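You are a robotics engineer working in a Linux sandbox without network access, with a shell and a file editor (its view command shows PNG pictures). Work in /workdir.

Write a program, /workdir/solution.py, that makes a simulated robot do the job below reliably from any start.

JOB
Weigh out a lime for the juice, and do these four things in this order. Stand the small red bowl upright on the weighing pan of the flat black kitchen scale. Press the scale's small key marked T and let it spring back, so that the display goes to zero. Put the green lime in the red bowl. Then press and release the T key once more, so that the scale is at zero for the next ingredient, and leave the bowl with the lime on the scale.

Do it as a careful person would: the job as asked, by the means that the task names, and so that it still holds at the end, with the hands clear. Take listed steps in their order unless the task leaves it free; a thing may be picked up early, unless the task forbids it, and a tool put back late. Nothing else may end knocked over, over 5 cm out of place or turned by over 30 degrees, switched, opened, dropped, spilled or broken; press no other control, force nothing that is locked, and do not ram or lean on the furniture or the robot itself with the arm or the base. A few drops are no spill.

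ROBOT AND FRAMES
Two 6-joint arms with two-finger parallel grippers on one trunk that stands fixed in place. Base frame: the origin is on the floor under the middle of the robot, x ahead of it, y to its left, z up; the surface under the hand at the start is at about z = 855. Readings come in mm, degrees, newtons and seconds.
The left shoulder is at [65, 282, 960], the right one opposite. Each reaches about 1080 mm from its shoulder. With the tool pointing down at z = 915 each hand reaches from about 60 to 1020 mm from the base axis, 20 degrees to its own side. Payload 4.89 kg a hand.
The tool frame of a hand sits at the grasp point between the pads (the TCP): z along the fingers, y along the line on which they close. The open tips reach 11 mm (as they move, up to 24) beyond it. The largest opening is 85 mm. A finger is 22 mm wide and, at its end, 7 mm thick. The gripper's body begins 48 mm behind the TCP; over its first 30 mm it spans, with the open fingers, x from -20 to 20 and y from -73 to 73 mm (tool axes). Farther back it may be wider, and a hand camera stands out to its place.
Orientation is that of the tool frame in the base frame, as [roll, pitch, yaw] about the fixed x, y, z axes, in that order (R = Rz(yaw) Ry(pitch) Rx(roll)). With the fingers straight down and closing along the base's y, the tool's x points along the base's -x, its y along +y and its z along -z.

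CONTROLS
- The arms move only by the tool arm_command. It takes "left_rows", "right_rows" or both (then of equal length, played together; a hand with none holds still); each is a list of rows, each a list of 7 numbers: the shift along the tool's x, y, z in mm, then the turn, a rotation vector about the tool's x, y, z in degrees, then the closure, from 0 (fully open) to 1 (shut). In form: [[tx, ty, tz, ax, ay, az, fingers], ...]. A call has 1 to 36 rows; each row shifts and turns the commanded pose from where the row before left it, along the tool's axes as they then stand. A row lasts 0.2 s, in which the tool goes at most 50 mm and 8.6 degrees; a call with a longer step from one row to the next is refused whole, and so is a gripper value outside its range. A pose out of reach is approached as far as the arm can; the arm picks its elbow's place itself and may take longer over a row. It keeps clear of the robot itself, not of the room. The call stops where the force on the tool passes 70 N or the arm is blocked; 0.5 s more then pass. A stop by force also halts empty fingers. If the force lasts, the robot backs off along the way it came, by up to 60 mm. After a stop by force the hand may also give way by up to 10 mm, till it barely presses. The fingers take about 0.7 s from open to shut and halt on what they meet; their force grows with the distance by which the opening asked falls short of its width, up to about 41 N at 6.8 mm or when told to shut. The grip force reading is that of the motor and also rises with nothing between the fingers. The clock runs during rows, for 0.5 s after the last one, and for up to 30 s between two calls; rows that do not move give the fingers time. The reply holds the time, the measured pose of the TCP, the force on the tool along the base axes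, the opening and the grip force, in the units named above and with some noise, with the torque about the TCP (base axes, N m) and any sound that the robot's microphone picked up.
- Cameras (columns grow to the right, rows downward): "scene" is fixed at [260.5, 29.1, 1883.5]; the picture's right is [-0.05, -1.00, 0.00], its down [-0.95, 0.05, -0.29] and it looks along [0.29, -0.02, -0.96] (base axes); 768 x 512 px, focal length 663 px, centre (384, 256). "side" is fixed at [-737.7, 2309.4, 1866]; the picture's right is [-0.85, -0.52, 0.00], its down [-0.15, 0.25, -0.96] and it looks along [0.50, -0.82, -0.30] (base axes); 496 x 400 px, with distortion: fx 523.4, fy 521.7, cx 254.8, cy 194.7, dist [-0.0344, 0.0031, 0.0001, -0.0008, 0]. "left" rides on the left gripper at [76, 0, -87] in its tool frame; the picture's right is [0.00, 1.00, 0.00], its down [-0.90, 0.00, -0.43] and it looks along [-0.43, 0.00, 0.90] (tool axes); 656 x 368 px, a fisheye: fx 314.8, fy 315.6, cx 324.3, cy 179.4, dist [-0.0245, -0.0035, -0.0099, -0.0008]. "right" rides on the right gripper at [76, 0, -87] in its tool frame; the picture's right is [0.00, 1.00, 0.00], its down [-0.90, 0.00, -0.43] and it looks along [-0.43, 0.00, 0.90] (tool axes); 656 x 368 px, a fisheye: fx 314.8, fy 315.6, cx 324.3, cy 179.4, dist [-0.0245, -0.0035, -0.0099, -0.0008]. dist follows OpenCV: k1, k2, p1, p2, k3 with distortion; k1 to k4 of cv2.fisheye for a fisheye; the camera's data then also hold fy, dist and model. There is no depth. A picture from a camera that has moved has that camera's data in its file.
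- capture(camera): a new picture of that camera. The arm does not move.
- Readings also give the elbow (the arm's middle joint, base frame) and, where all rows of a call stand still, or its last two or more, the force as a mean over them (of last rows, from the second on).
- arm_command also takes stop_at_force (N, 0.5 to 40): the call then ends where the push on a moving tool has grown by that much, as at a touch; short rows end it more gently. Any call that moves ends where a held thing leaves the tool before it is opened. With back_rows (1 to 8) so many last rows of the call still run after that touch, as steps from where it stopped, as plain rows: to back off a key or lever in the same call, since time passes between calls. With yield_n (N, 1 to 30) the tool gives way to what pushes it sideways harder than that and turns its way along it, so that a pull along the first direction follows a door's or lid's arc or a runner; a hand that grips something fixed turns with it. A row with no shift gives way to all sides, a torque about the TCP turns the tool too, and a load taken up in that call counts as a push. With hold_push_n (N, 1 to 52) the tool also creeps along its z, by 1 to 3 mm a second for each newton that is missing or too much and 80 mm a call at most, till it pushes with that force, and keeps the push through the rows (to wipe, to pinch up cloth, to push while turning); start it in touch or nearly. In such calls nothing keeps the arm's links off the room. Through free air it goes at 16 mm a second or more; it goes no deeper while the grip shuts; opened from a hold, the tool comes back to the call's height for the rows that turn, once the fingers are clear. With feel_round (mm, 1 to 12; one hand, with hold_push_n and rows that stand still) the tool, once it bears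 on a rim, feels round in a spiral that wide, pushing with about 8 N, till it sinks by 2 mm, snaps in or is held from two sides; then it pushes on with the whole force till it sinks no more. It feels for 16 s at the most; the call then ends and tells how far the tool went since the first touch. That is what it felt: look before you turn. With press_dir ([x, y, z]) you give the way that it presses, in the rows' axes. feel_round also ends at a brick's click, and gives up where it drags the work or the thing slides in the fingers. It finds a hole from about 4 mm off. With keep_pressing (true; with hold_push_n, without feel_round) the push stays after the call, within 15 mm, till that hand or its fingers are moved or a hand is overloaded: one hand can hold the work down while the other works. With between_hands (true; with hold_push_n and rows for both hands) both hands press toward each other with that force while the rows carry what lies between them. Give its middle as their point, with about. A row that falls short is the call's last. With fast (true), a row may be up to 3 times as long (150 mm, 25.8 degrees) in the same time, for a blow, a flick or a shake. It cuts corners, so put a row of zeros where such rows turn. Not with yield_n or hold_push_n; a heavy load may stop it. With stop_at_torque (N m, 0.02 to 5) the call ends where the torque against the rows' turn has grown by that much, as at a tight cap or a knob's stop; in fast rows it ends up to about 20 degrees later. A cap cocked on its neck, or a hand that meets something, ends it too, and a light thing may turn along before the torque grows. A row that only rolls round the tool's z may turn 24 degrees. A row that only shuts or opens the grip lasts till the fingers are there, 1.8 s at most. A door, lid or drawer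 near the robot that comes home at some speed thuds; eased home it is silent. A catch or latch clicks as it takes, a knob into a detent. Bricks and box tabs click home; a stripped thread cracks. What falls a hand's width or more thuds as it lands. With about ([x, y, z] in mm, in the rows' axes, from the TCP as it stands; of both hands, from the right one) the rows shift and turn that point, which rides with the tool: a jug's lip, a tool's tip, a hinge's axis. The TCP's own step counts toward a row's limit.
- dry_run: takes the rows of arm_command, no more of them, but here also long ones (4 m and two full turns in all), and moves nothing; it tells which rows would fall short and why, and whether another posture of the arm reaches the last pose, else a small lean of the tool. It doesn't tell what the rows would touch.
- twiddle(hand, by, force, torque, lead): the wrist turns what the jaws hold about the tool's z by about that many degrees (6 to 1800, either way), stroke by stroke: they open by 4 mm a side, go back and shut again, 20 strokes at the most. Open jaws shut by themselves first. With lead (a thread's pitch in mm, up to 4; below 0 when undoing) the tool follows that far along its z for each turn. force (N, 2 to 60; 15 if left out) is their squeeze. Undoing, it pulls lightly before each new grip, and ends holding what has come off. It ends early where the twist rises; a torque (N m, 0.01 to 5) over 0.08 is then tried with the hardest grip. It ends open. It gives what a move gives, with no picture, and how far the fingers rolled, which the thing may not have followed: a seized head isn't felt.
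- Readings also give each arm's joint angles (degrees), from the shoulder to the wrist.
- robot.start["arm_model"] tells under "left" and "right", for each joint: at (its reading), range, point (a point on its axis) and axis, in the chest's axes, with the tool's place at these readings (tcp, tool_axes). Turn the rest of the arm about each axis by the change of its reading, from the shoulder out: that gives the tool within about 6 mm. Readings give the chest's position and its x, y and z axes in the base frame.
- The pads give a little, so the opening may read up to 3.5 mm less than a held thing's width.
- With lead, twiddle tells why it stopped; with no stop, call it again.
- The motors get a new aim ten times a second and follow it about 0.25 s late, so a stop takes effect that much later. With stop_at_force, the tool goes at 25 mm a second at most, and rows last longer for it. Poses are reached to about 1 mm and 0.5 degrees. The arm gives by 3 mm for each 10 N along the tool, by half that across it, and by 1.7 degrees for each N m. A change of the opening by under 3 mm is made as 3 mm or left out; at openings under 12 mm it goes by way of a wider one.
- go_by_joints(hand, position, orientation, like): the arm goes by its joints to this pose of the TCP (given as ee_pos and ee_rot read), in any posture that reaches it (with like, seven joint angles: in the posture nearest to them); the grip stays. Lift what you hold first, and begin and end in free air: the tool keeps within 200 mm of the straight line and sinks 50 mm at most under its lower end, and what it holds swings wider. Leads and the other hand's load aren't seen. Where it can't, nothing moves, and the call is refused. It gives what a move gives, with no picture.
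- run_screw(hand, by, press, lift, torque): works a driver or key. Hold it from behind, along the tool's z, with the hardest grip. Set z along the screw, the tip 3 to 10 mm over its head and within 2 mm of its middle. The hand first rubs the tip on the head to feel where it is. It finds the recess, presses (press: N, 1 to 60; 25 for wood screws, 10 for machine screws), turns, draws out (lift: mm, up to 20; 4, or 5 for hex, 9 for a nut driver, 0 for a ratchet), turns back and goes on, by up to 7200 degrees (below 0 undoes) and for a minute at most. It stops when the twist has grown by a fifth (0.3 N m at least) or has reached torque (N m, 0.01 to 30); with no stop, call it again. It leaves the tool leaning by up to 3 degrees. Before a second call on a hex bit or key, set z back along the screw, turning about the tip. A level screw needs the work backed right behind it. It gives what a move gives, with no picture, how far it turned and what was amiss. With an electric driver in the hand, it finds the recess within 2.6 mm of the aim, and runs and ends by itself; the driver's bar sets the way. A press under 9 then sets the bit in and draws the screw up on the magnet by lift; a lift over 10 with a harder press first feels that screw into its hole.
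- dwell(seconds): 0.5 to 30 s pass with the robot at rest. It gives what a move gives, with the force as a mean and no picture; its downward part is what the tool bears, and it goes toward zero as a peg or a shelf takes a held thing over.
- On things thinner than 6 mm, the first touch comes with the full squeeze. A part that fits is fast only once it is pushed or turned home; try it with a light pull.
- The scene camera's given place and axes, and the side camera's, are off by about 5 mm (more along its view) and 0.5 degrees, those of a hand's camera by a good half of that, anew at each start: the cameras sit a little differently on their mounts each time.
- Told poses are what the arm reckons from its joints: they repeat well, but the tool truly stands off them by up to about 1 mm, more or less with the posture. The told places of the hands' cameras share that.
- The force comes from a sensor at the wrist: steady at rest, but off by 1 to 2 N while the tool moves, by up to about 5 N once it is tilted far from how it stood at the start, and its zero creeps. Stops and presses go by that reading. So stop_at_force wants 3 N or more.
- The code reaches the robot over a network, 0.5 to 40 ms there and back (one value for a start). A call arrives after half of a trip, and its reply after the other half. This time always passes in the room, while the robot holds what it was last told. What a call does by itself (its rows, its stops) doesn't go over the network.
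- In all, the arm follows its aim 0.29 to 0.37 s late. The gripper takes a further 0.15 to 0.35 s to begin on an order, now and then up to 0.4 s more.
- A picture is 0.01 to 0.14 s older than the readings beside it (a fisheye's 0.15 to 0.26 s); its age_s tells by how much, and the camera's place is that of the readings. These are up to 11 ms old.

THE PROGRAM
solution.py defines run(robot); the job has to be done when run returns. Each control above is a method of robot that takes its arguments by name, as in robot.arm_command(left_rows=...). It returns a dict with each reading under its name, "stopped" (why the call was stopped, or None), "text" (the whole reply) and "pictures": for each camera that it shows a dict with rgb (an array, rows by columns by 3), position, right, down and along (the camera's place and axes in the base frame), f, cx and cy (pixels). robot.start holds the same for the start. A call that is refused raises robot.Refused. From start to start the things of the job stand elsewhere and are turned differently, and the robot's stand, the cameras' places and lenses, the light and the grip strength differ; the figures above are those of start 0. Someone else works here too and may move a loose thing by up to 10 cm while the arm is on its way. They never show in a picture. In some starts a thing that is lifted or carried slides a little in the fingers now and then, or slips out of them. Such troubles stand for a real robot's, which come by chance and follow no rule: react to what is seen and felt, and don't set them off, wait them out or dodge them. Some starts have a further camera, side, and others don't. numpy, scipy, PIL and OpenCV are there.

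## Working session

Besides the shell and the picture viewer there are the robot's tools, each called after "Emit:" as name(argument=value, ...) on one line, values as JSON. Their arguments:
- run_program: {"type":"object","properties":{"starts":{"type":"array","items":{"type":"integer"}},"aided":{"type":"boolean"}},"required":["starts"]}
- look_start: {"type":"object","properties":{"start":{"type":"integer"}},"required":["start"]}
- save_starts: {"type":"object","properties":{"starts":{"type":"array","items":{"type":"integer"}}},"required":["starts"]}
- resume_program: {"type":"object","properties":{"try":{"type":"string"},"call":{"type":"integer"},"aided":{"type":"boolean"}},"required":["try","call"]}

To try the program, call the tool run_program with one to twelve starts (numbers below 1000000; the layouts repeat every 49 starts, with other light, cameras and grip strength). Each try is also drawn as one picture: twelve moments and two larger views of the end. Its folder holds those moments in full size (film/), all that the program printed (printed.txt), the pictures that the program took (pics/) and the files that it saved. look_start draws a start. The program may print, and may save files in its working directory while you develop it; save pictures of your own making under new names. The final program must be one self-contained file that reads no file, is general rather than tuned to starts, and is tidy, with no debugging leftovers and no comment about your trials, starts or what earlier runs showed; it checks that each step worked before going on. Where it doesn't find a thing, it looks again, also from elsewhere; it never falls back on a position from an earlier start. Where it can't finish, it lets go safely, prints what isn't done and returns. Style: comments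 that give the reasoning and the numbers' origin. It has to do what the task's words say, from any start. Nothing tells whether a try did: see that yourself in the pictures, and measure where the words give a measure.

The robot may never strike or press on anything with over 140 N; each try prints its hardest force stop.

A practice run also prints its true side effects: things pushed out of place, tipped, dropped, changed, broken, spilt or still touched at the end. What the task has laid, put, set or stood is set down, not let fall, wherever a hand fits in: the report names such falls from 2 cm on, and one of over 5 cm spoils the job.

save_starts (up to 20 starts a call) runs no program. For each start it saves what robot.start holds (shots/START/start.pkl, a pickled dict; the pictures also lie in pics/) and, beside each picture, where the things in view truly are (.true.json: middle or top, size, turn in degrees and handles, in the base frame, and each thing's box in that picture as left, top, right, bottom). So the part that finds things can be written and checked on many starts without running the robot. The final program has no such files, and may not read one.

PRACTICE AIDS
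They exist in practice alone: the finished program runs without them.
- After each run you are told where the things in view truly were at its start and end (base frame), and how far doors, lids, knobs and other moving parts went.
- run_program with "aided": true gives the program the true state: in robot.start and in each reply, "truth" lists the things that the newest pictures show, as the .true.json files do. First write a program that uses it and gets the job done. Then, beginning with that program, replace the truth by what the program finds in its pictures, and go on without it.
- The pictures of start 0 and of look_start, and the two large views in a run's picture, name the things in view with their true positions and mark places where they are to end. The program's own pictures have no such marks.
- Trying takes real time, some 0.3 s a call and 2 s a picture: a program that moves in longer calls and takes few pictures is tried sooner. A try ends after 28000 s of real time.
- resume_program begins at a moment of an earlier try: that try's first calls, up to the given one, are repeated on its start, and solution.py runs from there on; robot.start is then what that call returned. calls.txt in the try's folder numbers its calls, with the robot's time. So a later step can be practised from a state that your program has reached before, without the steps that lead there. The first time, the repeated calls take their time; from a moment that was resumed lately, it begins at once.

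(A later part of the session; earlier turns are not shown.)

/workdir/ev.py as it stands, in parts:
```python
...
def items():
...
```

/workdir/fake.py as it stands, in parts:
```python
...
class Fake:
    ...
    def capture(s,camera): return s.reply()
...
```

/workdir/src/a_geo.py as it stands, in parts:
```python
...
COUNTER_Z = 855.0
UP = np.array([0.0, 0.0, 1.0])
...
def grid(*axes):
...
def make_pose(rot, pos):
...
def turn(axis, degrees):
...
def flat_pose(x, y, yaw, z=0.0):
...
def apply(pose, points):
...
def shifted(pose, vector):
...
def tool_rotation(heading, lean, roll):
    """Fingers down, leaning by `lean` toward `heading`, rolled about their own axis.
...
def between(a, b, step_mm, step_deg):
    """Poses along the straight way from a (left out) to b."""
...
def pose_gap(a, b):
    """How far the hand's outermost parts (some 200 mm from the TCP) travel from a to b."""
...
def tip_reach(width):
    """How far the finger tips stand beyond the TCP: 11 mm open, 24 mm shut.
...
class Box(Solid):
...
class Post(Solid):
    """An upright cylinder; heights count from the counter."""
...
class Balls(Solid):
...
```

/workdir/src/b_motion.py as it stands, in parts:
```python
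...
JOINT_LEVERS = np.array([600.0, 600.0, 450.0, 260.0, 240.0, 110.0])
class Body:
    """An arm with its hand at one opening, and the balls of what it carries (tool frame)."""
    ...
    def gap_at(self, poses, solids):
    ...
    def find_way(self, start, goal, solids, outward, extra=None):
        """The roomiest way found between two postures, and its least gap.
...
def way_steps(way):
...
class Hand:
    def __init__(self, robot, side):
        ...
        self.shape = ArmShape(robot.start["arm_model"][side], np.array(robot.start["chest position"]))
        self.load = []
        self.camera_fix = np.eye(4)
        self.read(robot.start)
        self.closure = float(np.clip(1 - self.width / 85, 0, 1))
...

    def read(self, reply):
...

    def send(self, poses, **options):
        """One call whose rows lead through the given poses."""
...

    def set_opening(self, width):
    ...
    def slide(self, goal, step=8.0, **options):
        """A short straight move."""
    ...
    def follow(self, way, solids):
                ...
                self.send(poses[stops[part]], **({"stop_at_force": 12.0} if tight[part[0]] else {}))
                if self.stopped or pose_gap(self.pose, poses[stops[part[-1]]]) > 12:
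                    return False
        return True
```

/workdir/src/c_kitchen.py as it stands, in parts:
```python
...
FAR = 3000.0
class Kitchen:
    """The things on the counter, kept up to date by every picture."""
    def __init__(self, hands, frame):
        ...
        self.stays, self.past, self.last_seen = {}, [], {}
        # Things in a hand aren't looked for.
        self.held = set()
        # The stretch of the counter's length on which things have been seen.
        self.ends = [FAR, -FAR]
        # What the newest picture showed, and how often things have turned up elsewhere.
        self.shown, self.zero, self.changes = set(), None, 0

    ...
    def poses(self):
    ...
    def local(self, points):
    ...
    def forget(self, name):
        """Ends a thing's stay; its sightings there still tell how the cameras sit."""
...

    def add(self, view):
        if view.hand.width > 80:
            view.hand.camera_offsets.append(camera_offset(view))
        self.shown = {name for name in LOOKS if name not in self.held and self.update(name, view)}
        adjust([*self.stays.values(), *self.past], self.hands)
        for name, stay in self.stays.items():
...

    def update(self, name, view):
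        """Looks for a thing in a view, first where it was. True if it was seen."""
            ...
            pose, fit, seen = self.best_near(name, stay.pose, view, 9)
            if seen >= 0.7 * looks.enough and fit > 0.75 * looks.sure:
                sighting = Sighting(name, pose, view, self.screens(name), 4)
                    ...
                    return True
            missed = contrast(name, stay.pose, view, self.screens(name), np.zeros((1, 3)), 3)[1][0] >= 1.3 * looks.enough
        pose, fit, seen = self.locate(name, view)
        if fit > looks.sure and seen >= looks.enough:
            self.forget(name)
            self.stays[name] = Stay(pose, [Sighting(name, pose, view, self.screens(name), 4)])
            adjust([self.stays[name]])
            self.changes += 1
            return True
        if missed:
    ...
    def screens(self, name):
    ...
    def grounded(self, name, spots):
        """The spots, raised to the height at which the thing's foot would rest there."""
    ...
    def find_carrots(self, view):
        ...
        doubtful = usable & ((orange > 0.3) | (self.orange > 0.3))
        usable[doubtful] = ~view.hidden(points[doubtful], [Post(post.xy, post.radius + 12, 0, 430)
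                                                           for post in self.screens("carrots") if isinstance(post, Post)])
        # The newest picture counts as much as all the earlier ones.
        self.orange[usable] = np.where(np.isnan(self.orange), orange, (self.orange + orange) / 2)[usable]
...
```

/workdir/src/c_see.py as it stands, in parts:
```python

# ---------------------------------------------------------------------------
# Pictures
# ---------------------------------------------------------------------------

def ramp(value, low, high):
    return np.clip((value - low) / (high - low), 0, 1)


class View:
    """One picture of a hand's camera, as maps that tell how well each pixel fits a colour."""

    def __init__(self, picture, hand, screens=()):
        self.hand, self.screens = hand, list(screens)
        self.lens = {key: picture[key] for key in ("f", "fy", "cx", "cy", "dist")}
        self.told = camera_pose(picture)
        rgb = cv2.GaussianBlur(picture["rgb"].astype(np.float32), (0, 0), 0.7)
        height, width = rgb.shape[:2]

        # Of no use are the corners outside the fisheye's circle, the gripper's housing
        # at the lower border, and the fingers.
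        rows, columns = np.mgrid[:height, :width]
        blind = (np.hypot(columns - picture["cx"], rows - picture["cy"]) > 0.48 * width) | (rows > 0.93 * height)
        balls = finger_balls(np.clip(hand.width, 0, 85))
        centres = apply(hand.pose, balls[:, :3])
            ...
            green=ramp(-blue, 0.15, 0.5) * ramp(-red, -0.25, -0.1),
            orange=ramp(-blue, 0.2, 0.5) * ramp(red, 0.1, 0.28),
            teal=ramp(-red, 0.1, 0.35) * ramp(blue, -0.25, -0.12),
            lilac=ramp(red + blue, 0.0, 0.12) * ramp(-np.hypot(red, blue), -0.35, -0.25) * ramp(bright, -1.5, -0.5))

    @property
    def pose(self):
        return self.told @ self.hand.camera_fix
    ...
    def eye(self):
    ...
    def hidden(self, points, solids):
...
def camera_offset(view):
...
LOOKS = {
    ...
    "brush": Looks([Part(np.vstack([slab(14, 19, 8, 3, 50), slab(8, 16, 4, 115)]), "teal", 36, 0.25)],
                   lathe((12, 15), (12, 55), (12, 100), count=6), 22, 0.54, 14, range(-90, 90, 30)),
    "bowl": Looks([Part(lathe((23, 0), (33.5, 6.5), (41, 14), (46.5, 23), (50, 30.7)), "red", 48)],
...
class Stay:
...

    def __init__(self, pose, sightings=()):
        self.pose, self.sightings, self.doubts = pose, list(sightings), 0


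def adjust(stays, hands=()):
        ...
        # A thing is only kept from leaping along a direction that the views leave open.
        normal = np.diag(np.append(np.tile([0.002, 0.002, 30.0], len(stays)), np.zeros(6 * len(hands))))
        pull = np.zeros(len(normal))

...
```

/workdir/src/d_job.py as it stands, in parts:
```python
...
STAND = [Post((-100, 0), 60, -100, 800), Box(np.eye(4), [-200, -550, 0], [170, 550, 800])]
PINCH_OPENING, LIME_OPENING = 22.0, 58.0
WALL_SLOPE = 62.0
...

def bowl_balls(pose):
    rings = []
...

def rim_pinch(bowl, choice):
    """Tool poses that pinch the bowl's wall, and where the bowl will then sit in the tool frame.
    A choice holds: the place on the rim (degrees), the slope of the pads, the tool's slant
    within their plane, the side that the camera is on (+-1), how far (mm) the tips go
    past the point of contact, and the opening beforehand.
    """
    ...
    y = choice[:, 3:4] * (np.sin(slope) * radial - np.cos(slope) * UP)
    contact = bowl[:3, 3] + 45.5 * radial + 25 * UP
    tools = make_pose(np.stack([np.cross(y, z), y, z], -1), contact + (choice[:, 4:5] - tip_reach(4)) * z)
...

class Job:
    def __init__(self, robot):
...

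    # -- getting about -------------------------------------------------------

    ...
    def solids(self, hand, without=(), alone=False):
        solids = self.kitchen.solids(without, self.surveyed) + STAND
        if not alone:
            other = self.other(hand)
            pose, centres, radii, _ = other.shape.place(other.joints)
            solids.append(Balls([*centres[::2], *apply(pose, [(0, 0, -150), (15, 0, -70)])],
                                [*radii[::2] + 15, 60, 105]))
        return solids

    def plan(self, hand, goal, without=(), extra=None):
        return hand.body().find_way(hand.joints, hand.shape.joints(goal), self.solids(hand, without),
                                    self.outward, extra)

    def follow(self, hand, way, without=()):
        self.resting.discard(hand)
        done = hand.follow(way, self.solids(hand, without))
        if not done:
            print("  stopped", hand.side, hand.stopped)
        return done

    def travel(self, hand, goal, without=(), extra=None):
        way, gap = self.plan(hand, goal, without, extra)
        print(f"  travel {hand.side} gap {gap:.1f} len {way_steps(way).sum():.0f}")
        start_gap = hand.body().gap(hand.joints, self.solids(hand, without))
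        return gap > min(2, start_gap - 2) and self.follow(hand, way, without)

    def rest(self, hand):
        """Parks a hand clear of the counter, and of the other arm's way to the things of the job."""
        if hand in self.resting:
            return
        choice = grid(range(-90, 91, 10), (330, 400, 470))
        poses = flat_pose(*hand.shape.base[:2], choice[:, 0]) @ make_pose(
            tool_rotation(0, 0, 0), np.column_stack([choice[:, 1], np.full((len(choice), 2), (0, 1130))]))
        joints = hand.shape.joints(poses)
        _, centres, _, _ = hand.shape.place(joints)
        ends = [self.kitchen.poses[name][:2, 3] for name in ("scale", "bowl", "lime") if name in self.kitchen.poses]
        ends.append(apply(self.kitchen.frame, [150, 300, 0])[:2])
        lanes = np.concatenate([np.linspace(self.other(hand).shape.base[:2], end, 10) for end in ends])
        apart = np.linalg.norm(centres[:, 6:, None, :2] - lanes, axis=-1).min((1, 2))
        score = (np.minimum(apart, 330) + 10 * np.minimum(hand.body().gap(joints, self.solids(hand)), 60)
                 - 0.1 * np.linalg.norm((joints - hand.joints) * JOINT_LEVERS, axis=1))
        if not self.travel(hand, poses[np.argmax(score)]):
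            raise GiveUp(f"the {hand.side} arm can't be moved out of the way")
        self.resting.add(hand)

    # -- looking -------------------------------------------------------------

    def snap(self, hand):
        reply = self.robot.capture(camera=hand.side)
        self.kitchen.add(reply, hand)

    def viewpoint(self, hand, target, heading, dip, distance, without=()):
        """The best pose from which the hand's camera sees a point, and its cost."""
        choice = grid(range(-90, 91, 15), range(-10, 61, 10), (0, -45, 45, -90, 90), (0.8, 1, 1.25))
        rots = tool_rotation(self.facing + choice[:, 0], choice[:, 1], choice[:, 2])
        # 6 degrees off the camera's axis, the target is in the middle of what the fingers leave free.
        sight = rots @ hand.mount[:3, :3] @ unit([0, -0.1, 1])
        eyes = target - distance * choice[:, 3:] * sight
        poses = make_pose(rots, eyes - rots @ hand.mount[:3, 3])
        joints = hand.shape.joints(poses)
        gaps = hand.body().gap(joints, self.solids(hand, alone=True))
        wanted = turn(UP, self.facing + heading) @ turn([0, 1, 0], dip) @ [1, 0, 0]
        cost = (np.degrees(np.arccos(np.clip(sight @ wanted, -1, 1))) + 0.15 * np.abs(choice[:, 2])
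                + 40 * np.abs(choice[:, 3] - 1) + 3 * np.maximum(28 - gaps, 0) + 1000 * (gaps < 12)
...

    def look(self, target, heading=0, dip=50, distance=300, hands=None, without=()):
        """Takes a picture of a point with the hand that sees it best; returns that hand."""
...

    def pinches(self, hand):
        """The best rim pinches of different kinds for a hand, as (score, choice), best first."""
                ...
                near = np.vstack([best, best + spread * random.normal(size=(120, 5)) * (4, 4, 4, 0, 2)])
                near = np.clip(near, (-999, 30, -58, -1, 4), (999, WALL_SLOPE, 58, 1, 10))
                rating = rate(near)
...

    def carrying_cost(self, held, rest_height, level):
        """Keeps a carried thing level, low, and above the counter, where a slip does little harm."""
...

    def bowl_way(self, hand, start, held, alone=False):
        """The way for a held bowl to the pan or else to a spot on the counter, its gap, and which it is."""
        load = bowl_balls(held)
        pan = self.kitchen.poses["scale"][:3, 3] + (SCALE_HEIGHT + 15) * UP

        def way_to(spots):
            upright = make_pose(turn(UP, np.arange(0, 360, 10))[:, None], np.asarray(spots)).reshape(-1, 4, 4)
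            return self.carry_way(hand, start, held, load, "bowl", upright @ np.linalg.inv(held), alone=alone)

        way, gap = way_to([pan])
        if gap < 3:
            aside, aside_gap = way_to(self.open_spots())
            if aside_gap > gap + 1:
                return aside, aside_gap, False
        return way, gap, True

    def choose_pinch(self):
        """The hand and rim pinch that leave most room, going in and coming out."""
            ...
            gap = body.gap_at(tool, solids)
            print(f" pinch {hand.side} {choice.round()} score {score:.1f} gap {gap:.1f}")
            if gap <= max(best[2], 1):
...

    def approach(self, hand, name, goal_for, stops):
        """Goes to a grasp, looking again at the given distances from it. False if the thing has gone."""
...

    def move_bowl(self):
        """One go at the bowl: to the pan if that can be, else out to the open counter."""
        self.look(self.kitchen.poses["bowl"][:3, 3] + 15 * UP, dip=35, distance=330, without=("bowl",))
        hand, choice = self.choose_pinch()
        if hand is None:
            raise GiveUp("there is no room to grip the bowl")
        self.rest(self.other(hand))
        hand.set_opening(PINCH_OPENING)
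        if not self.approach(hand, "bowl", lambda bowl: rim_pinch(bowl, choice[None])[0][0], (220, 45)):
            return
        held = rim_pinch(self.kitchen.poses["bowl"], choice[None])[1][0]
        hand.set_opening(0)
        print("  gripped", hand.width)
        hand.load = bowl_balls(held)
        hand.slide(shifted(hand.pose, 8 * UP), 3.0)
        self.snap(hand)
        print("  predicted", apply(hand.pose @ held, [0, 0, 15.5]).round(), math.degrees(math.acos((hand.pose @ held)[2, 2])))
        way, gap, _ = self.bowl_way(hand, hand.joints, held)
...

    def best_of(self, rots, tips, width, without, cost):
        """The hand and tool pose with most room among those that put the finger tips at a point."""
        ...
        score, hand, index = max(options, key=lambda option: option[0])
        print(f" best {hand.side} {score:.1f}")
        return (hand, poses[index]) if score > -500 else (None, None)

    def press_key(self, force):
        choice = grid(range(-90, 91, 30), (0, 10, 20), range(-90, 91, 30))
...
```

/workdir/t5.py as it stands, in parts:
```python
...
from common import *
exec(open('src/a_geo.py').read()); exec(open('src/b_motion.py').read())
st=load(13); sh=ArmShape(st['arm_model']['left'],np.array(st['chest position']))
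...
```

View /workdir/v/a.png

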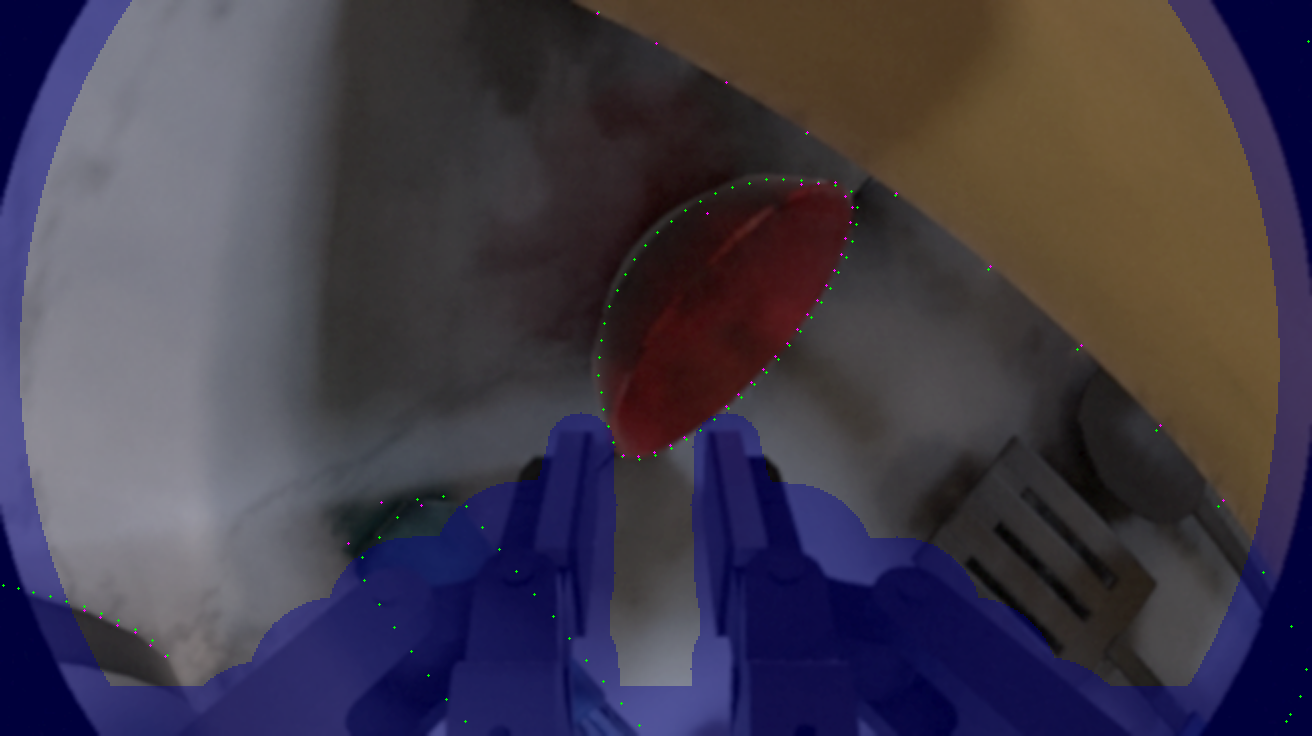

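```bash
cd /workdir && python3 - <<'EOF'
s=open('src/c_kitchen.py').read()
old=s[s.index("            if seen >= 0.7 * looks.enough and fit"):s.index("            missed = contrast(")]
new='''            if seen >= 4 and fit * (seen + 6) > 0.8 * looks.sure * seen:
                sighting = Sighting(name, pose, view, self.screens(name), 4)
                if len(sighting.points) < 4 or np.percentile(np.abs(sighting.misfit(stay.pose)[0]), 70) < 4:
                    stay.sightings.append(sighting)
                    stay.doubts = 0
                    return seen >= 0.7 * looks.enough
'''
s=s.replace(old,new)
s=s.replace("Stay(pose, [Sighting(name, pose, view, self.screens(name), 4)])","Stay(pose, Sighting(name, pose, view, self.screens(name), 4), len(looks.turns) > 1)")
s=s.replace("""        usable[doubtful] = ~view.hidden(points[doubtful], [Post(post.xy, post.radius + 12, 0, 430)
                                                           for post in self.screens("carrots") if isinstance(post, Post)])
""","""        screens = [Post(pose[:3, 3], LOOKS[name].radius + 10, 0, 430) for name, pose in self.poses.items()
                   if name in ("blender", "holder", "juicer")]
        usable[doubtful] = ~view.hidden(points[doubtful], screens + self.screens("carrots"))
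""")
open('src/c_kitchen.py','w').write(s)
s=open('src/c_see.py').read()
s=s.replace("""    def __init__(self, pose, sightings=()):
        self.pose, self.sightings, self.doubts = pose, list(sightings), 0
""","""    def __init__(self, pose, sighting, can_turn):
        self.pose, self.sightings, self.can_turn, self.doubts = pose, [sighting], can_turn, 0
""")
s=s.replace("""        normal = np.diag(np.append(np.tile([0.002, 0.002, 30.0], len(stays)), np.zeros(6 * len(hands))))
""","""        normal = np.diag(np.append([(0.002, 0.002, 30.0 if stay.can_turn else 1e9) for stay in stays],
                                   np.zeros(6 * len(hands))))
""")
s=s.replace("0.54, 14, range(-90, 90, 30)),","0.54, 14),")
s=s.replace("orange=ramp(-blue, 0.2, 0.5) * ramp(red, 0.1, 0.28),","orange=ramp(-blue, 0.25, 0.5) * ramp(red, 0.1, 0.28) * ramp(-blue - red, -0.4, -0.15),")
open('src/c_see.py','w').write(s)
EOF
python3 rp.py 008_start73 008_start88 008_start76 | cut -c1-150 | awk 'NR%2==1'; cp src/d_job.py src/old_job.py
```

```text
008_start73
1 l BL-3,-1 SC0,-1 LI-2,-1 HO-4,-3 BO-4,-4 Z None ch 2 0.3s 
3 l bl0,1 sc1,0 li-1,0 HO1,1 BO5,2 BR3,0 Z None ch 0 0.2s 
5 l bl-2,1 sc0,0 li-2,0 ho-1,0 BO2,1 br-4,0 Z None ch 0 0.1s 
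7 l bl-1,0 SC1,-3 li-2,-1 ho-1,1 br-2,0 Z None ch 0 0.1s 
9 l BL-1,1 SC0,-1 LI-2,0 ho-1,1 br-2,0 BO0,1 Z False ch 0 0.1s 
11 l bl-2,1 SC-1,0 LI-2,0 ho-1,1 br-2,0 BO-1,1 Z None ch 0 0.1s 
13 l BL-2,0 sc-1,0 LI-2,0 ho-1,0 br-2,0 BO-1,1 Z None ch 0 0.1s 
15 l bl-2,1 SC-1,0 ho-1,0 br-2,0 bo? Z None ch 0 0.1s 
17 l bl-2,0 SC-1,0 ho-1,0 br-2,0 BO-3,0 LI-3,0 Z None ch 0 0.1s 
19 l BL-2,1 SC-1,0 ho-1,0 br-2,0 BO-2,0 LI-2,1 Z None ch 0 0.1s [([-100.0, 220.0], [70.0, 130.0])]
008_start88
1 r SC3,-2 LI-1,1 BL-2,1 HO-3,1 JU-4,-2 BR-3,0 BO0,3 Z None ch 5 0.5s 
3 l sc3,-2 li0,0 BL-1,0 HO-1,0 JU-1,-2 BR1,0 BO2,1 Z None ch 0 0.2s 
5 l sc3,-1 li-1,1 bl-1,1 HO-1,1 ju-3,-1 br0,1 BO-1,2 Z None ch 0 0.2s 
7 l sc3,-1 li0,1 bl-1,1 HO-1,1 JU-1,-1 br1,1 Z None ch 0 0.1s 
9 l sc3,-1 li0,1 BL-1,1 HO-1,1 JU2,0 BR2,1 BO1,2 Z None ch 1 0.1s [([-105.0, 220.0], [130.0, 80.0])]
008_start76
1 r BL2,-1 SC2,-2 LI1,0 HO4,0 JU5,0 BR4,-2 BO6,1 Z None ch 4 0.3s 
3 l BL0,-1 sc0,-1 li-1,0 HO1,-1 JU3,-1 BR0,-1 BO1,-1 Z None ch 0 0.2s 
5 l bl-1,1 sc0,0 li-1,1 ho0,1 ju3,0 BR0,0 BO1,1 Z None ch 0 0.1s 
7 l bl-1,2 SC0,1 li-1,2 ho0,1 ju3,0 br-1,1 Z True ch 0 0.1s 
9 l BL0,2 SC0,0 LI0,2 ho0,1 ju3,0 br0,1 BO0,1 Z False ch 0 0.1s 
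11 l bl1,1 SC1,0 LI0,2 ho0,1 ju3,0 br0,1 bo0,1 Z True ch 0 0.1s 
13 r bl1,1 sc1,0 LI0,1 ho0,1 ju3,0 br0,1 bo0,1 Z None ch 0 0.1s 
15 r bl1,1 SC1,0 ho0,1 ju3,0 br0,1 bo? Z True ch 0 0.1s 
17 r bl1,1 SC1,0 ho0,1 ju3,0 br0,1 bo1,-1 li1,1 Z False ch 0 0.1s 
19 r BL1,1 SC1,0 ho0,1 ju3,0 br0,1 BO1,0 LI0,2 Z True ch 0 0.1s [([-100.0, 220.0], [130.0, 70.0])]
```

```bash
cd /workdir && python3 - <<'EOF'
s=open('src/c_kitchen.py').read()
s=s.replace("""        if view.hand.width > 80:
            view.hand.camera_offsets.append(camera_offset(view))
""","")
s=s.replace("# What the newest picture showed, and how often things have turned up elsewhere.","# What the newest picture showed, and how often a thing wasn't where it had been.")
s=s.replace("""            self.forget(name)
            self.stays[name] = Stay(pose, Sighting(name, pose, view, self.screens(name), 4), len(looks.turns) > 1)
            adjust([self.stays[name]])
            self.changes += 1
""","""            self.changes += name in self.stays
            self.expect(name, pose)
            self.stays[name].sightings.append(Sighting(name, pose, view, self.screens(name), 4))
            adjust([self.stays[name]])
""")
s=s.replace("""    def add(self, view):
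""","""    def expect(self, name, pose):
        self.forget(name)
        self.stays[name], self.last_seen[name] = Stay(pose, len(LOOKS[name].turns) > 1), pose[:3, 3]

    def add(self, view):
""")
s=s.replace("""        # Things in a hand aren't looked for.
        self.held = set()
""","")
s=s.replace("""        self.shown = {name for name in LOOKS if name not in self.held and self.update(name, view)}
""","""        held = [name for hand in self.hands for name in hand.held]
        self.shown = {name for name in LOOKS if name not in held and self.update(name, view)}
""")
open('src/c_kitchen.py','w').write(s)
s=open('src/c_see.py').read()
s=s.replace("""    def __init__(self, pose, sighting, can_turn):
        self.pose, self.sightings, self.can_turn, self.doubts = pose, [sighting], can_turn, 0
""","""    def __init__(self, pose, can_turn):
        self.pose, self.can_turn, self.sightings, self.doubts = pose, can_turn, [], 0
""")
s=s.replace("""ramp(bright, -1.5, -0.5))
""","""ramp(bright, -1.5, -0.5))
        if hand.width > 80:
            hand.camera_offsets.append(camera_offset(self))
""")
open('src/c_see.py','w').write(s)
s=open('src/b_motion.py').read()
s=s.replace("""        self.load = []
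        self.camera_fix = np.eye(4)
""","""        # The poses of held things and their balls, in the tool frame.
        self.held, self.load = {}, []
        self.camera_fix, self.camera_offsets = np.eye(4), []
""")
s=s.replace("""                if self.stopped or pose_gap(self.pose, poses[stops[part[-1]]]) > 12:
                    return False
""","""                if self.stopped or pose_gap(self.pose, poses[stops[part[-1]]]) > 12:
                    # Back off from whatever it was, by some 15 mm of the same way.
                    here = np.argmin(pose_gap(self.pose, poses))
                    self.send(poses[np.maximum(here - np.arange(2, 10, 2), 0)]
                              if pose_gap(self.pose, poses[here]) < 12 else [self.pose])
                    return False
""")
open('src/b_motion.py','w').write(s)

old=open('src/old_job.py').read()
def part(a,b): return old[old.index(a):old.index(b)]
s='''

# ---------------------------------------------------------------------------
# The job
# ---------------------------------------------------------------------------

# The robot's own stand: the camera mast, and the plate that carries the arms.
STAND = [Post((-100, 0), 60, -100, 800), Box(np.eye(4), [-200, -550, 0], [170, 550, 800])]
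# For each thing to be carried: the opening before and after, the opening asked in the grip, and
# the readings between which it is held (the bowl's wall is 5 mm thick, the lime 39 to 42 mm).
Grip = collections.namedtuple("Grip", "opening asked least most")
GRIPS = {"bowl": Grip(24.0, 0.0, 1.5, 12.0), "lime": Grip(58.0, 28.0, 31.0, 46.0)}
# The slope in degrees of the bowl's wall near its rim.
WALL_SLOPE = 62.0
# Carried things arrive this far above their place, and feel their way down from there.
HOVER = 15.0


class GiveUp(Exception):
    """The job can't be carried on; the text says why."""


'''+part("def bowl_balls","class Job:").replace("45.5 * radial + 25 * UP","44.6 * radial + 25.5 * UP").replace("the side that the camera is on (+-1), how far (mm) the tips go\n    past the point of contact, and the opening beforehand.","the side that the camera is on (+-1), and how far (mm) the tips go\n    past the point of contact, which lies 6 mm under the rim.")+'''def leg_of(way, shape, short_by):
    """The way up to where the tool is still so many mm from its end."""
    places = shape.place(way)[0][:, :3, 3]
    return way[:1 + max(np.flatnonzero(np.linalg.norm(places - places[-1], axis=1) >= short_by), default=0)]


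class Job:
    def __init__(self, robot):
        self.robot = robot
        self.hands = [Hand(robot, "left"), Hand(robot, "right")]
        self.kitchen, self.surveyed, self.resting = None, False, set()
        # What was in the bowl at the last press of the key, and whether the scale was seen after the last step.
        self.tared, self.inspected = None, False
        self.goes = collections.Counter()

'''+part("    # -- getting about","    def follow(self, hand, way")+'''    def follow(self, hand, way, without=()):
        self.resting.discard(hand)
        done = len(way) < 2 or hand.follow(way, self.solids(hand, without))
        if not done: print("  STOPPED", hand.side, hand.stopped)  #DBG
        return done

    def passable(self, hand, gap, without=()):
        """Whether a way with this least gap may be taken: it is free, or no tighter than where the hand is now."""
        return gap > min(1.0, hand.body().gap(hand.joints, self.solids(hand, without)) - 2)

    def travel(self, hand, goal):
        way, gap = self.plan(hand, goal)
        print(f"  travel {hand.side} gap {gap:.1f} len {way_steps(way).sum():.0f}")  #DBG
        return self.passable(hand, gap) and self.follow(hand, way)

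    def approach(self, hand, name, goal_for, stops):
        """Goes to a pose at a thing, looking again at the given distances from it. False if anything has moved."""
        changes = self.kitchen.changes
        for stop in (*stops, 0):
            way, gap = self.plan(hand, goal_for(self.kitchen.poses[name]))
            print(f"  approach {stop} gap {gap:.1f}")  #DBG
            leg = leg_of(way, hand.shape, stop)
            if not (self.passable(hand, gap) and self.follow(hand, leg)):
                self.snap(hand)
                return False
            if stop and len(leg) > 1:
                self.snap(hand)
                if self.kitchen.changes != changes:
                    return False
        return True

'''+part("    def rest(self","    # -- looking")+'''    # -- looking -------------------------------------------------------------

    def picture(self, hand):
        # The arm lags and the picture is older still, so the hand first comes to rest.
        hand.read(self.robot.dwell(seconds=0.5))
        screens = [self.other(hand).as_solid()]
        if hand.load:
            balls = np.vstack(hand.load)
            screens.append(Balls(apply(hand.pose, balls[:, :3]), balls[:, 3] + 12))
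        picture = self.robot.capture(camera=hand.side)["pictures"][hand.side]
        debug_picture(self, picture, hand)  #DBG
        return View(picture, hand, screens)

    def snap(self, hand):
        self.kitchen.add(self.picture(hand))
        debug_state(self, hand)  #DBG

'''+part("    def viewpoint(","    def look(")+'''    def look(self, target, heading=0, dip=50, distance=300, without=()):
        """Takes a picture of a point with the hand that sees it best; False if neither can."""
        options = [(hand, *self.viewpoint(hand, target, heading, dip, distance, without)) for hand in self.hands]
        for hand, pose, cost in sorted(options, key=lambda option: option[2]):
            print(f" look {hand.side} cost {cost:.0f}")  #DBG
            if cost > 500:
                break
            if hand.body().gap_at(pose, [self.other(hand).as_solid()]) < 60:
                self.rest(self.other(hand))
            if self.travel(hand, pose):
                self.snap(hand)
                return True
        return False

    def survey(self):
        """Finds the counter, and then the things on it, from outside its edge."""
        views = [View(self.robot.start["pictures"][hand.side], hand) for hand in self.hands]
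        for hand in self.hands:
            # Nothing is known yet, but toward the robot there is room; tilted up, the camera sees more.
            back = make_pose(tool_rotation(0, 18, 0), np.minimum(hand.pose[:3, 3], [400, FAR, FAR]))
            way = between(hand.pose, back, 20.0, 4.0)
            usable = int(np.cumprod(hand.shape.place(hand.shape.joints(way))[3] > 20).sum())
            hand.closure = 0.0
            hand.send([hand.pose, *way[:usable]])
            views.append(self.picture(hand))
        frame = counter_edge(views, np.arange(-81, 82, 1.5), np.arange(200, 950, 2.5))
        heading, distance = math.degrees(math.atan2(frame[1, 0], frame[0, 0])), frame[:3, 3] @ frame[:3, 0]
        frame = counter_edge(views, heading + np.arange(-2, 2.1, 0.2), distance + np.arange(-40, 90, 1.0))
        self.kitchen = Kitchen(self.hands, frame)
        debug_frame(self)  #DBG
        for view in views:
            self.kitchen.add(view)
            debug_state(self, view.hand)  #DBG
        # Small things hide behind tall ones, so the lanes of sight come ever closer together.
        for count, along in enumerate((100, -250, 400, 250, -80, 560, -420, 720, -600)):
            if count >= 3 and len(self.kitchen.stays) == len(LOOKS):
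                break
            self.look(apply(frame, [200, along, 30]), dip=38, distance=480)
        self.surveyed = True

    def find(self, name):
        """Looks for a thing from three sides where it last was, then lane by lane along the counter."""
        kitchen = self.kitchen
        last = kitchen.last_seen.get(name, apply(kitchen.frame, [250, 0, 0]))
        lanes = np.arange(kitchen.ends[0], kitchen.ends[1] + 60, 110)
        lanes = lanes[np.argsort(np.abs(lanes - kitchen.local(last)[1]))]
        for target, heading in ([(last, heading) for heading in (0, -30, 30)]
                                + [(apply(kitchen.frame, [260, lane, 0]), heading)
                                   for heading in (0, -30, 30) for lane in lanes]):
            self.look(target + 20 * UP, heading, dip=42, distance=420, without=("bowl", "lime"))
            if name in kitchen.stays:
                return
        raise GiveUp(f"the {name} can't be found")

    def inspect(self):
        """Looks at the scale from well clear of it; after a poor picture, from another side."""
        heading = (0, 25, -25)[self.goes["poor picture"] % 3]
        wanted = {"scale", "bowl", "lime"} if self.lime_in_bowl() else {"scale", "bowl"}
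        seen = self.look(self.kitchen.poses["scale"][:3, 3] + SCALE_TOP * UP, heading, dip=55, distance=300,
                         without=("scale", "bowl", "lime"))
        self.inspected = seen and wanted <= self.kitchen.shown and self.kitchen.zero is not None
        self.goes["poor picture"] += not self.inspected

    # -- carrying ------------------------------------------------------------

    def carrying_cost(self, held, level):
        """Keeps a carried thing level, low, and above the counter, where a slip does little harm."""
        def cost(tools):
            thing = tools @ held
            depth, _, height = np.moveaxis(self.kitchen.local(thing[..., :3, 3]), -1, 0)
            return (level * (1 - thing[..., 2, 2]) + np.maximum(height - 20, 0) ** 2 / 250
                    + np.maximum(75 - depth, 0) ** 2 / 40)
        return cost

    def carry_way(self, hand, start, name, held, goals, dislike=0.0, alone=False):
        """A way that takes a held thing to the best of the goals (poses of the tool), and its worth."""
        grip, is_bowl = GRIPS[name], name == "bowl"
        body = Body(hand.shape, grip.least + 5, hand.load or load_balls(name, held))
        solids = self.solids(hand, (name, "lime") if self.lime_in_bowl() else (name,), alone)
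        joints = hand.shape.joints(goals)
        # At the goal, the fingers must also have room to open.
        gaps = np.minimum(body.gap(joints, solids), Body(hand.shape, min(grip.opening, 50)).gap(joints, solids) + 4)
        score = np.minimum(gaps, 20) - dislike - 0.008 * np.linalg.norm((joints - start) * JOINT_LEVERS, axis=1)
        best = np.argmax(np.where(gaps > 4, score, -math.inf))
        if gaps[best] <= 4:
            return None, -math.inf
        cost = self.carrying_cost(held if is_bowl else shifted(held, 0), 100.0 * is_bowl)
        way, gap = body.find_way(start, joints[best], solids, self.outward, cost)
        worst = cost(hand.shape.place(way)[0]).max()
        print(f"  carry {name} {hand.side} end {gaps[best]:.1f} gap {gap:.1f} worst {worst:.0f}")  #DBG
        if gap < min(0.0, body.gap(start, solids) - 2):
            return None, -math.inf
        return way, gap - 0.1 * max(worst - 80, 0)

    def open_spots(self, name):
        """Places on the bare counter with room for a thing and for a hand to take it up again."""
        kitchen = self.kitchen
        points = apply(kitchen.frame, grid(range(85, 300, 15), range(-900, 900, 15), (18,)))
        room = np.min([solid.distance(points) for solid in kitchen.solids((name,))[1:]], 0) - LOOKS[name].radius
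        away = np.linalg.norm(points - kitchen.last_seen[name], axis=1)
        worth = np.minimum(room, 60) - 0.1 * away - 1000 * (room < 25) - 500 * (away < 80) * (name == "bowl")
        return points[np.argsort(-worth)[:12]] + (HOVER - 18) * UP

    def holds(self, hand, name):
        return GRIPS[name].least < hand.width < GRIPS[name].most

    def carry(self, hand, name, held, way_for):
        """Grips a thing that is between the fingers, takes it along the way that `way_for` plans, and sets it down."""
        kitchen = self.kitchen
        hand.set_opening(GRIPS[name].asked)
        print("  gripped", name, hand.width)  #DBG
        if not self.holds(hand, name):
            hand.set_opening(GRIPS[name].opening)
            self.snap(hand)
            return
        hand.held = {name: held}
        if name == "bowl" and self.lime_in_bowl():
            hand.held["lime"] = held @ flat_pose(0, 0, 0, 4.0)
        hand.load = [balls for thing, pose in hand.held.items() for balls in load_balls(thing, pose)]
        for thing in hand.held:
            kitchen.forget(thing)
        hand.slide(shifted(hand.pose, 8 * UP), 3.0)
        # A look shortly before the end, and one at the end, tell if the goal has been moved meanwhile.
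        for stop in (150, 0, 0, 0, 0, 0):
            changes = kitchen.changes
            way = way_for() if self.holds(hand, name) else None
            if way is None:
                break
            arrived = self.follow(hand, leg_of(way, hand.shape, stop))
            self.snap(hand)
            if arrived and not stop and kitchen.changes == changes:
                break
        self.set_down(hand)
        self.snap(hand)

    def set_down(self, hand):
        """Lowers what is held till it bears on something, lets go, and draws back."""
        kitchen, name = self.kitchen, next(iter(hand.held))

        def foot(thing):
            # A lime's foot is under its middle, however it is turned.
            pose = hand.pose @ hand.held[thing]
            return apply(pose, LIME_RADIUS * UP) - LIME_RADIUS * UP if thing == "lime" else pose[:3, 3]

        print("  set down: holds", self.holds(hand, name), hand.width)  #DBG
        if self.holds(hand, name):
            height = foot(name)[2] - kitchen.grounded(name, foot(name)[None])[0, 2]
            hand.slide(shifted(hand.pose, -max(height - 9, 0) * UP), 4.0, stop_at_force=4.0)
            if not hand.stopped:
                # The stop comes 0.3 s late: at 5 mm a second, that adds about 5 N.
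                hand.slide(shifted(hand.pose, -30 * UP), 1.0, stop_at_force=3.5)
            print("  felt", bool(hand.stopped), "foot", foot(name)[2] - COUNTER_Z)  #DBG
        # In the bowl, the fingers open only as far as the lime needs.
        hand.set_opening(min(GRIPS[name].opening, 50))
        feet = {thing: foot(thing) for thing in hand.held}
        hand.held, hand.load = {}, []
        back = between(hand.pose, shifted(hand.pose, -40 * hand.pose[:3, 2]), 5.0, 5.0)
        gaps = hand.body().gap_at(np.array([hand.pose, *back]), self.solids(hand, ("bowl",)))
        hand.send([hand.pose, *back[:int(np.cumprod(gaps[1:] > min(gaps[0] - 1, 6)).sum())]])
        for thing, place in feet.items():
            kitchen.expect(thing, make_pose(np.eye(3), kitchen.grounded(thing, place[None])[0]))

    # -- the bowl ------------------------------------------------------------

'''+part("    def pinches(","    def carrying_cost(").replace("PINCH_OPENING",'GRIPS["bowl"].opening').replace("(-999, 30, -58, -1, 4), (999, WALL_SLOPE, 58, 1, 10)","(-999, 31, -56, -1, 5), (999, WALL_SLOPE, 56, 1, 11)")+'''    def bowl_way(self, hand, start, held, alone=False):
        """The way for a held bowl to the pan or else to an open spot, its worth, and whether it ends on the pan."""
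        def way_to(spots):
            upright = make_pose(turn(UP, np.arange(0, 360, 10))[:, None], np.asarray(spots)).reshape(-1, 4, 4)
            return self.carry_way(hand, start, "bowl", held, upright @ np.linalg.inv(held), alone=alone)

        way, gap = None, -math.inf
        if "scale" in self.kitchen.stays:
            way, gap = way_to([apply(self.kitchen.poses["scale"], PAN) + HOVER * UP])
        if gap < 3:
            aside, aside_gap = way_to(self.open_spots("bowl"))
            if aside_gap > gap + 1:
                return aside, aside_gap, False
        return way, gap, True

'''+part("    def choose_pinch(","    def approach(").replace("PINCH_OPENING",'GRIPS["bowl"].opening').replace('gap {gap:.1f}")','gap {gap:.1f}")  #DBG')+'''    def move_bowl(self):
        """One go at the bowl: to the pan if that can be, else out to the open counter for another grip."""
        self.look(self.kitchen.poses["bowl"][:3, 3] + 15 * UP, dip=35, distance=330, without=("bowl", "lime"))
        if self.missing() or self.bowl_on_pan():
            return
        hand, choice = self.choose_pinch()
        if hand is None:
            raise GiveUp("there is no room to grip the bowl")
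        self.rest(self.other(hand))
        hand.set_opening(GRIPS["bowl"].opening)
        if self.approach(hand, "bowl", lambda bowl: rim_pinch(bowl, choice[None])[0][0], (220, 120, 45)):
            held = rim_pinch(self.kitchen.poses["bowl"], choice[None])[1][0]
            self.carry(hand, "bowl", held, lambda: self.bowl_way(hand, hand.joints, held)[0])

    # -- the key and the lime ------------------------------------------------

'''+part("    def best_of(","    def press_key(").replace('{score:.1f}")','{score:.1f}")  #DBG')+'''    def press_key(self):
        choice = grid(range(-90, 91, 30), (0, 10, 20), range(-90, 91, 30))
        rots = tool_rotation(self.facing + choice[:, 0], choice[:, 1], choice[:, 2])
        hand, pose = self.best_of(rots, apply(self.kitchen.poses["scale"], KEY), 0, ("scale",),
                                  0.6 * choice[:, 1] + 0.05 * np.abs(choice[:, 0] - choice[:, 2]))
        if hand is None:
            raise GiveUp("there is no room to press the T key")
        self.rest(self.other(hand))
        hand.set_opening(0)

        def above_key(scale):
            return make_pose(pose[:3, :3], apply(scale, KEY) + 8 * UP - tip_reach(0) * pose[:3, 2])

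        if self.approach(hand, "scale", above_key, (50,)):
            # The key bottoms out at a few newtons; where that didn't zero the scale, a little more is tried.
            stage = "lime" if self.lime_in_bowl() else "bowl"
            force = min(7.0 + 3.0 * self.goes["press with " + stage], 16.0)
            self.goes["press with " + stage] += 1
            top = hand.pose
            hand.slide(shifted(top, -17 * UP), 1.0, stop_at_force=force)
            print("  pressed", bool(hand.stopped), hand.pose[2, 3] - top[2, 3] + 8)  #DBG
            if hand.stopped:
                self.tared = stage
            hand.slide(shifted(top, 20 * UP), 8.0)

    def move_lime(self):
        """One go at the lime: into the bowl, or back to the counter if the bowl has left the pan meanwhile."""
        kitchen, grip = self.kitchen, GRIPS["lime"]
        self.look(kitchen.poses["lime"][:3, 3] + LIME_RADIUS * UP, dip=55, distance=300, without=("lime",))
        if self.missing() or not self.bowl_on_pan() or self.lime_in_bowl():
            return
        choice = grid(range(-90, 91, 30), (0, 12, 24, 36), range(-180, 180, 15))
        rots = tool_rotation(self.facing + choice[:, 0], choice[:, 1], choice[:, 2])
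        dislike = 0.15 * choice[:, 1] + 40 * np.abs(rots[:, 2, 1])
        # Closed on the lime, the tips are 11 mm past its middle: deeper, they would meet the bowl's wall.
        past = 11.0 - tip_reach(39) + tip_reach(grip.opening)
        foot = kitchen.poses["lime"][:3, 3].copy()
        hand, pose = self.best_of(rots, foot + LIME_RADIUS * UP + past * rots[:, :, 2], grip.opening, ("lime",), dislike)
        if hand is None:
            raise GiveUp("there is no room to grip the lime")
        self.rest(self.other(hand))
        hand.set_opening(grip.opening)
        if not self.approach(hand, "lime", lambda lime: shifted(pose, lime[:3, 3] - foot), (60,)):
            return
        held = np.linalg.inv(hand.pose) @ kitchen.poses["lime"]
        middle = apply(held, LIME_RADIUS * UP)

        def way_for():
            spots = [kitchen.poses["bowl"][:3, 3] + (4 + HOVER) * UP] if self.bowl_on_pan() else self.open_spots("lime")[:1]
            goals = make_pose(rots, spots[0] + LIME_RADIUS * UP - rots @ middle)
            return self.carry_way(hand, hand.joints, "lime", held, goals, dislike)[0]

        self.carry(hand, "lime", held, way_for)

    # -- the order of things -------------------------------------------------

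    def missing(self):
        return [name for name in ("scale", "bowl", "lime") if name not in self.kitchen.stays]

    def bowl_on_pan(self):
        """The pan reaches 70 mm from its middle and the bowl's foot 24: 30 mm off leaves a good margin."""
        poses = self.kitchen.poses
        return ("bowl" in poses and "scale" in poses
                and np.abs(apply(np.linalg.inv(poses["scale"]), poses["bowl"][:3, 3]) - PAN)[:2].max() < 30)

    def lime_in_bowl(self):
        poses = self.kitchen.poses
        return "bowl" in poses and "lime" in poses and np.hypot(*(poses["lime"] - poses["bowl"])[:2, 3]) < 35

    def next_step(self):
        """What has to be done next, judged afresh from what was last seen; None when the job is done."""
        missing = self.missing()
        if "scale" in missing or "bowl" in missing:
            return f"find the {missing[0]}", lambda: self.find(missing[0])
        if not self.bowl_on_pan():
            return "stand the bowl on the pan", self.move_bowl
        if missing:
            return "find the lime", lambda: self.find("lime")
        if not self.inspected:
            return "see the scale", self.inspect
        stage = "lime" if self.lime_in_bowl() else "bowl"
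        if self.tared != stage or not self.kitchen.zero:
            return f"zero the scale with the {stage} on it", self.press_key
        return None if stage == "lime" else ("put the lime in the bowl", self.move_lime)

    def work(self):
        self.survey()
        while True:
            step = self.next_step()
            if step is None:
                return
            what, action = step
            print("STEP", what)  #DBG
            self.goes[what] += 1
            if self.goes[what] > 10 and action != self.inspect or self.goes["poor picture"] > 9:
                raise GiveUp(f"many goes to {what} have failed")
            self.inspected = False
            action()

    def undone(self):
        steps = ["stand the bowl on the pan", "zero the scale", "put the lime in the bowl", "zero the scale again"]
        if self.kitchen is None or not self.bowl_on_pan():
            return steps
        return steps[3:] if self.lime_in_bowl() else steps[2:] if self.tared and self.kitchen.zero else steps[1:]


def run(robot):
    debug_start(robot)  #DBG
    job = Job(robot)
    try:
        job.work()
        print("Done: the bowl with the lime is on the scale, and the display reads 0 g.")
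    except (GiveUp, robot.Refused) as reason:
        for hand in job.hands:
            if hand.held:
                job.set_down(hand)
        print(f"Stopped: {reason}. Not done: {'; '.join(job.undone())}.")
    except Exception:  #DBG
        import traceback; print(traceback.format_exc())  #DBG
    debug_end(job)  #DBG
'''
s=s.replace('''        if not alone:
            other = self.other(hand)
            pose, centres, radii, _ = other.shape.place(other.joints)
            solids.append(Balls([*centres[::2], *apply(pose, [(0, 0, -150), (15, 0, -70)])],
                                [*radii[::2] + 15, 60, 105]))
        return solids
''','''        return solids if alone else solids + [self.other(hand).as_solid()]
''')
s=s.replace('''    def plan(self, hand, goal, without=(), extra=None):
        return hand.body().find_way(hand.joints, hand.shape.joints(goal), self.solids(hand, without),
                                    self.outward, extra)
''','''    def plan(self, hand, goal):
        return hand.body().find_way(hand.joints, hand.shape.joints(goal), self.solids(hand), self.outward)
''')
s=s.replace('''    def follow(self, hand, way, without=()):''','''    def follow(self, hand, way):''').replace("hand.follow(way, self.solids(hand, without))","hand.follow(way, self.solids(hand))")
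s=s.replace("def passable(self, hand, gap, without=()):","def passable(self, hand, gap):").replace("hand.body().gap(hand.joints, self.solids(hand, without)) - 2)","hand.body().gap(hand.joints, self.solids(hand)) - 2)")
s=s.replace("held if is_bowl else shifted(held, 0)","held")
a=s.index("def bowl_balls"); b=s.index("def rim_pinch")
s=s[:a]+'''def load_balls(name, pose):
    """Balls that cover a carried thing."""
    if name == "lime":
        return [np.array([[*apply(pose, LIME_RADIUS * UP), LIME_RADIUS]])]
    return [np.column_stack([apply(pose, lathe((radius, height), count=count)), np.full(count, 5.0)])
            for radius, height, count in ((46, 27, 18), (36, 15, 10), (21, 5, 8))]


'''+s[b:]
open('src/d_job.py','w').write(s)
s=open('src/b_motion.py').read()
s=s.replace('''    def send(self, poses''','''    def as_solid(self):
        """The whole arm, roughly, as an obstacle for the other one."""
        pose, centres, radii, _ = self.shape.place(self.joints)
        return Balls([*centres[::2], *apply(pose, [(0, 0, -150), (15, 0, -70)])], [*radii[::2] + 15, 60, 105])

    def send(self, poses''')
open('src/b_motion.py','w').write(s)
EOF
cat > src/x_debug.py <<'EOF'


import pickle,builtins,time
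DBG={'views':[],'t0':time.process_time()}
def print(*a):
    with open('log.txt','a') as f: builtins.print(*a,file=f)
    if str(a[0])[:5] in('Done:','Stopp','Trace'): builtins.print(*a)
def debug_start(robot): DBG['start']={k:v for k,v in robot.start.items()}; DBG['start']['pictures']={k:robot.start['pictures'][k] for k in('left','right')}
def debug_picture(job,picture,hand):
    p=dict(picture); DBG['views'].append(dict(pic=p,side=hand.side,tool=hand.pose.copy(),width=hand.width,held=dict(hand.held),load=list(hand.load),joints={h.side:h.joints for h in job.hands}))
def debug_frame(job): print('frame',job.kitchen.frame[:2,3].round(),round(job.facing,1))
def debug_state(job,hand):
    k=job.kitchen
    if 'K' not in DBG and 'scale' in k.poses: DBG['K']=k.frame@flat_pose(150,k.local(k.poses['scale'][:3,3])[1],0)
    K=np.linalg.inv(DBG.get('K',k.frame))
    if DBG['views']: DBG['views'][-1]['poses']={n:p.copy() for n,p in k.poses.items()}; DBG['views'][-1]['fix']=hand.camera_fix.copy()
    print('   see',len(DBG['views'])-1,hand.side[0],' '.join((n[:2].upper() if n in k.shown else n[:2])+'%d,%d'%tuple(apply(K,p[:3,3])[:2].round()) for n,p in sorted(k.poses.items())),'Z',k.zero,'ch',k.changes,'c',len(k.carrots))
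def debug_end(job):
    print('cpu',round(time.process_time()-DBG['t0']),dict(job.goes))
    pickle.dump(DBG,open('views2.pkl','wb'))
EOF
cat > build.sh <<'EOF'
#!/bin/sh
# build.sh        -> debug build ; build.sh final -> clean build
cd /workdir
if [ "$1" = final ]; then cat src/a_geo.py src/b_motion.py src/c_see.py src/c_kitchen.py src/d_job.py | grep -v '#DBG$' > solution.py
else cat src/a_geo.py src/b_motion.py src/c_see.py src/c_kitchen.py src/x_debug.py $1 src/d_job.py $2 > solution.py; fi
EOF
./build.sh && python3 -c "exec(open('solution.py').read())" && python3 -m pyflakes solution.py 2>&1 | head
```

```text
python3.13: No module named pyflakes
```

Emit:
run_program(starts=[0])

```text
start 0: the program ran to its end; ended at 172 s after 95 calls; force stops 0; side effects: none; picture: runs/016_start0/film.png
truly, at the start (base frame, mm): dip bowl middle [825.0, 370.0, 871.0], turned -90.0 degrees; kitchen scale pan top [648.0, -280.0, 873.0], turned -90.0 degrees; kitchen scale tare button middle [544.0, -335.0, 874.0], slid to -0.0 (shut 0.0, open 2.0); lime middle [627.0, -156.0, 876.0], turned 177.0 degrees; blender lid middle [715.0, 165.0, 1244.0], turned -70.0 degrees; blender jar middle [723.0, 143.0, 1126.0], turned -70.0 degrees; wooden turner middle [721.0, 440.0, 1012.0], turned -90.0 degrees; wooden spoon middle [731.0, 422.0, 1000.0], turned -85.0 degrees; wooden spoon middle [708.0, 457.0, 1016.0], turned -90.0 degrees; mug middle [700.0, 251.0, 1389.0], turned -125.0 degrees; mug middle [693.0, 360.0, 1391.0], turned -115.0 degrees; blender dial middle [618.0, 148.0, 930.0], turned to 0.0 degrees (shut 0.0, open 90.0); blender base middle [715.0, 165.0, 947.0], turned -80.0 degrees; utensil holder middle [722.0, 440.0, 940.0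], turned -90.0 degrees; carrot piece middle [546.0, -100.0, 870.0], turned -90.0 degrees; kitchen scale middle [630.0, -280.0, 864.0], turned -90.0 degrees
truly, at the end (base frame, mm): dip bowl middle [651.0, -277.0, 889.0], turned -168.0 degrees; kitchen scale pan top [648.0, -280.0, 873.0], turned -90.0 degrees; kitchen scale tare button middle [544.0, -335.0, 874.0], slid to -0.0 (shut 0.0, open 2.0); lime middle [634.0, -270.0, 897.0], turned -128.0 degrees; kitchen scale middle [630.0, -280.0, 864.0], turned -90.0 degrees; carrot piece middle [546.0, -100.0, 870.0], turned -90.0 degrees; carrot piece middle [546.0, -60.0, 870.0], turned -90.0 degrees; carrot piece middle [546.0, -20.0, 870.0], turned -90.0 degrees; oregano jar middle [692.0, -384.0, 1388.0], turned -130.0 degrees; evaporated milk tin middle [695.0, -616.0, 905.0], turned -154.0 degrees; jam cabinet door middle [632.0, -573.0, 1308.0], turned to 0.0 degrees (shut 0.0, open 92.0); chilli jar middle [766.0, -255.0, 1388.0], turned -120.0 degrees; skimmer middle [910.0, -100.0, 1136.0], turned -90.0 degrees; linen drawer middle [677.0, -264.0, 650.0], slid to 0.0 (shut 0.0, open 300.0); anise tea box middle [694.0, -72.0, 1381.0], turned -92.0 degrees
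truly, parts that move: kitchen scale tare button slides from 0 (shut) to 2 (open) mm: -0 at the start, -0 to 1.6 on the way, -0 at the end; blender dial turns from 0 (shut) to 90 (open) degrees: 0 at the start, 0 to 0 on the way, 0 at the end; juicer dial turns from 0 (shut) to 60 (open) degrees: 0 at the start, 0 to 0 on the way, 0 at the end; jam cabinet door turns from 0 (shut) to 92 (open) degrees: 0 at the start, 0 to 0 on the way, 0 at the end; linen drawer slides from 0 (shut) to 300 (open) mm: 0 at the start, 0 to 0 on the way, 0 at the end; tin cabinet door turns from 0 (shut) to 92 (open) degrees: 0 at the start, 0 to 0 on the way, 0 at the end
Done: the bowl with the lime is on the scale, and the display reads 0 g.
```

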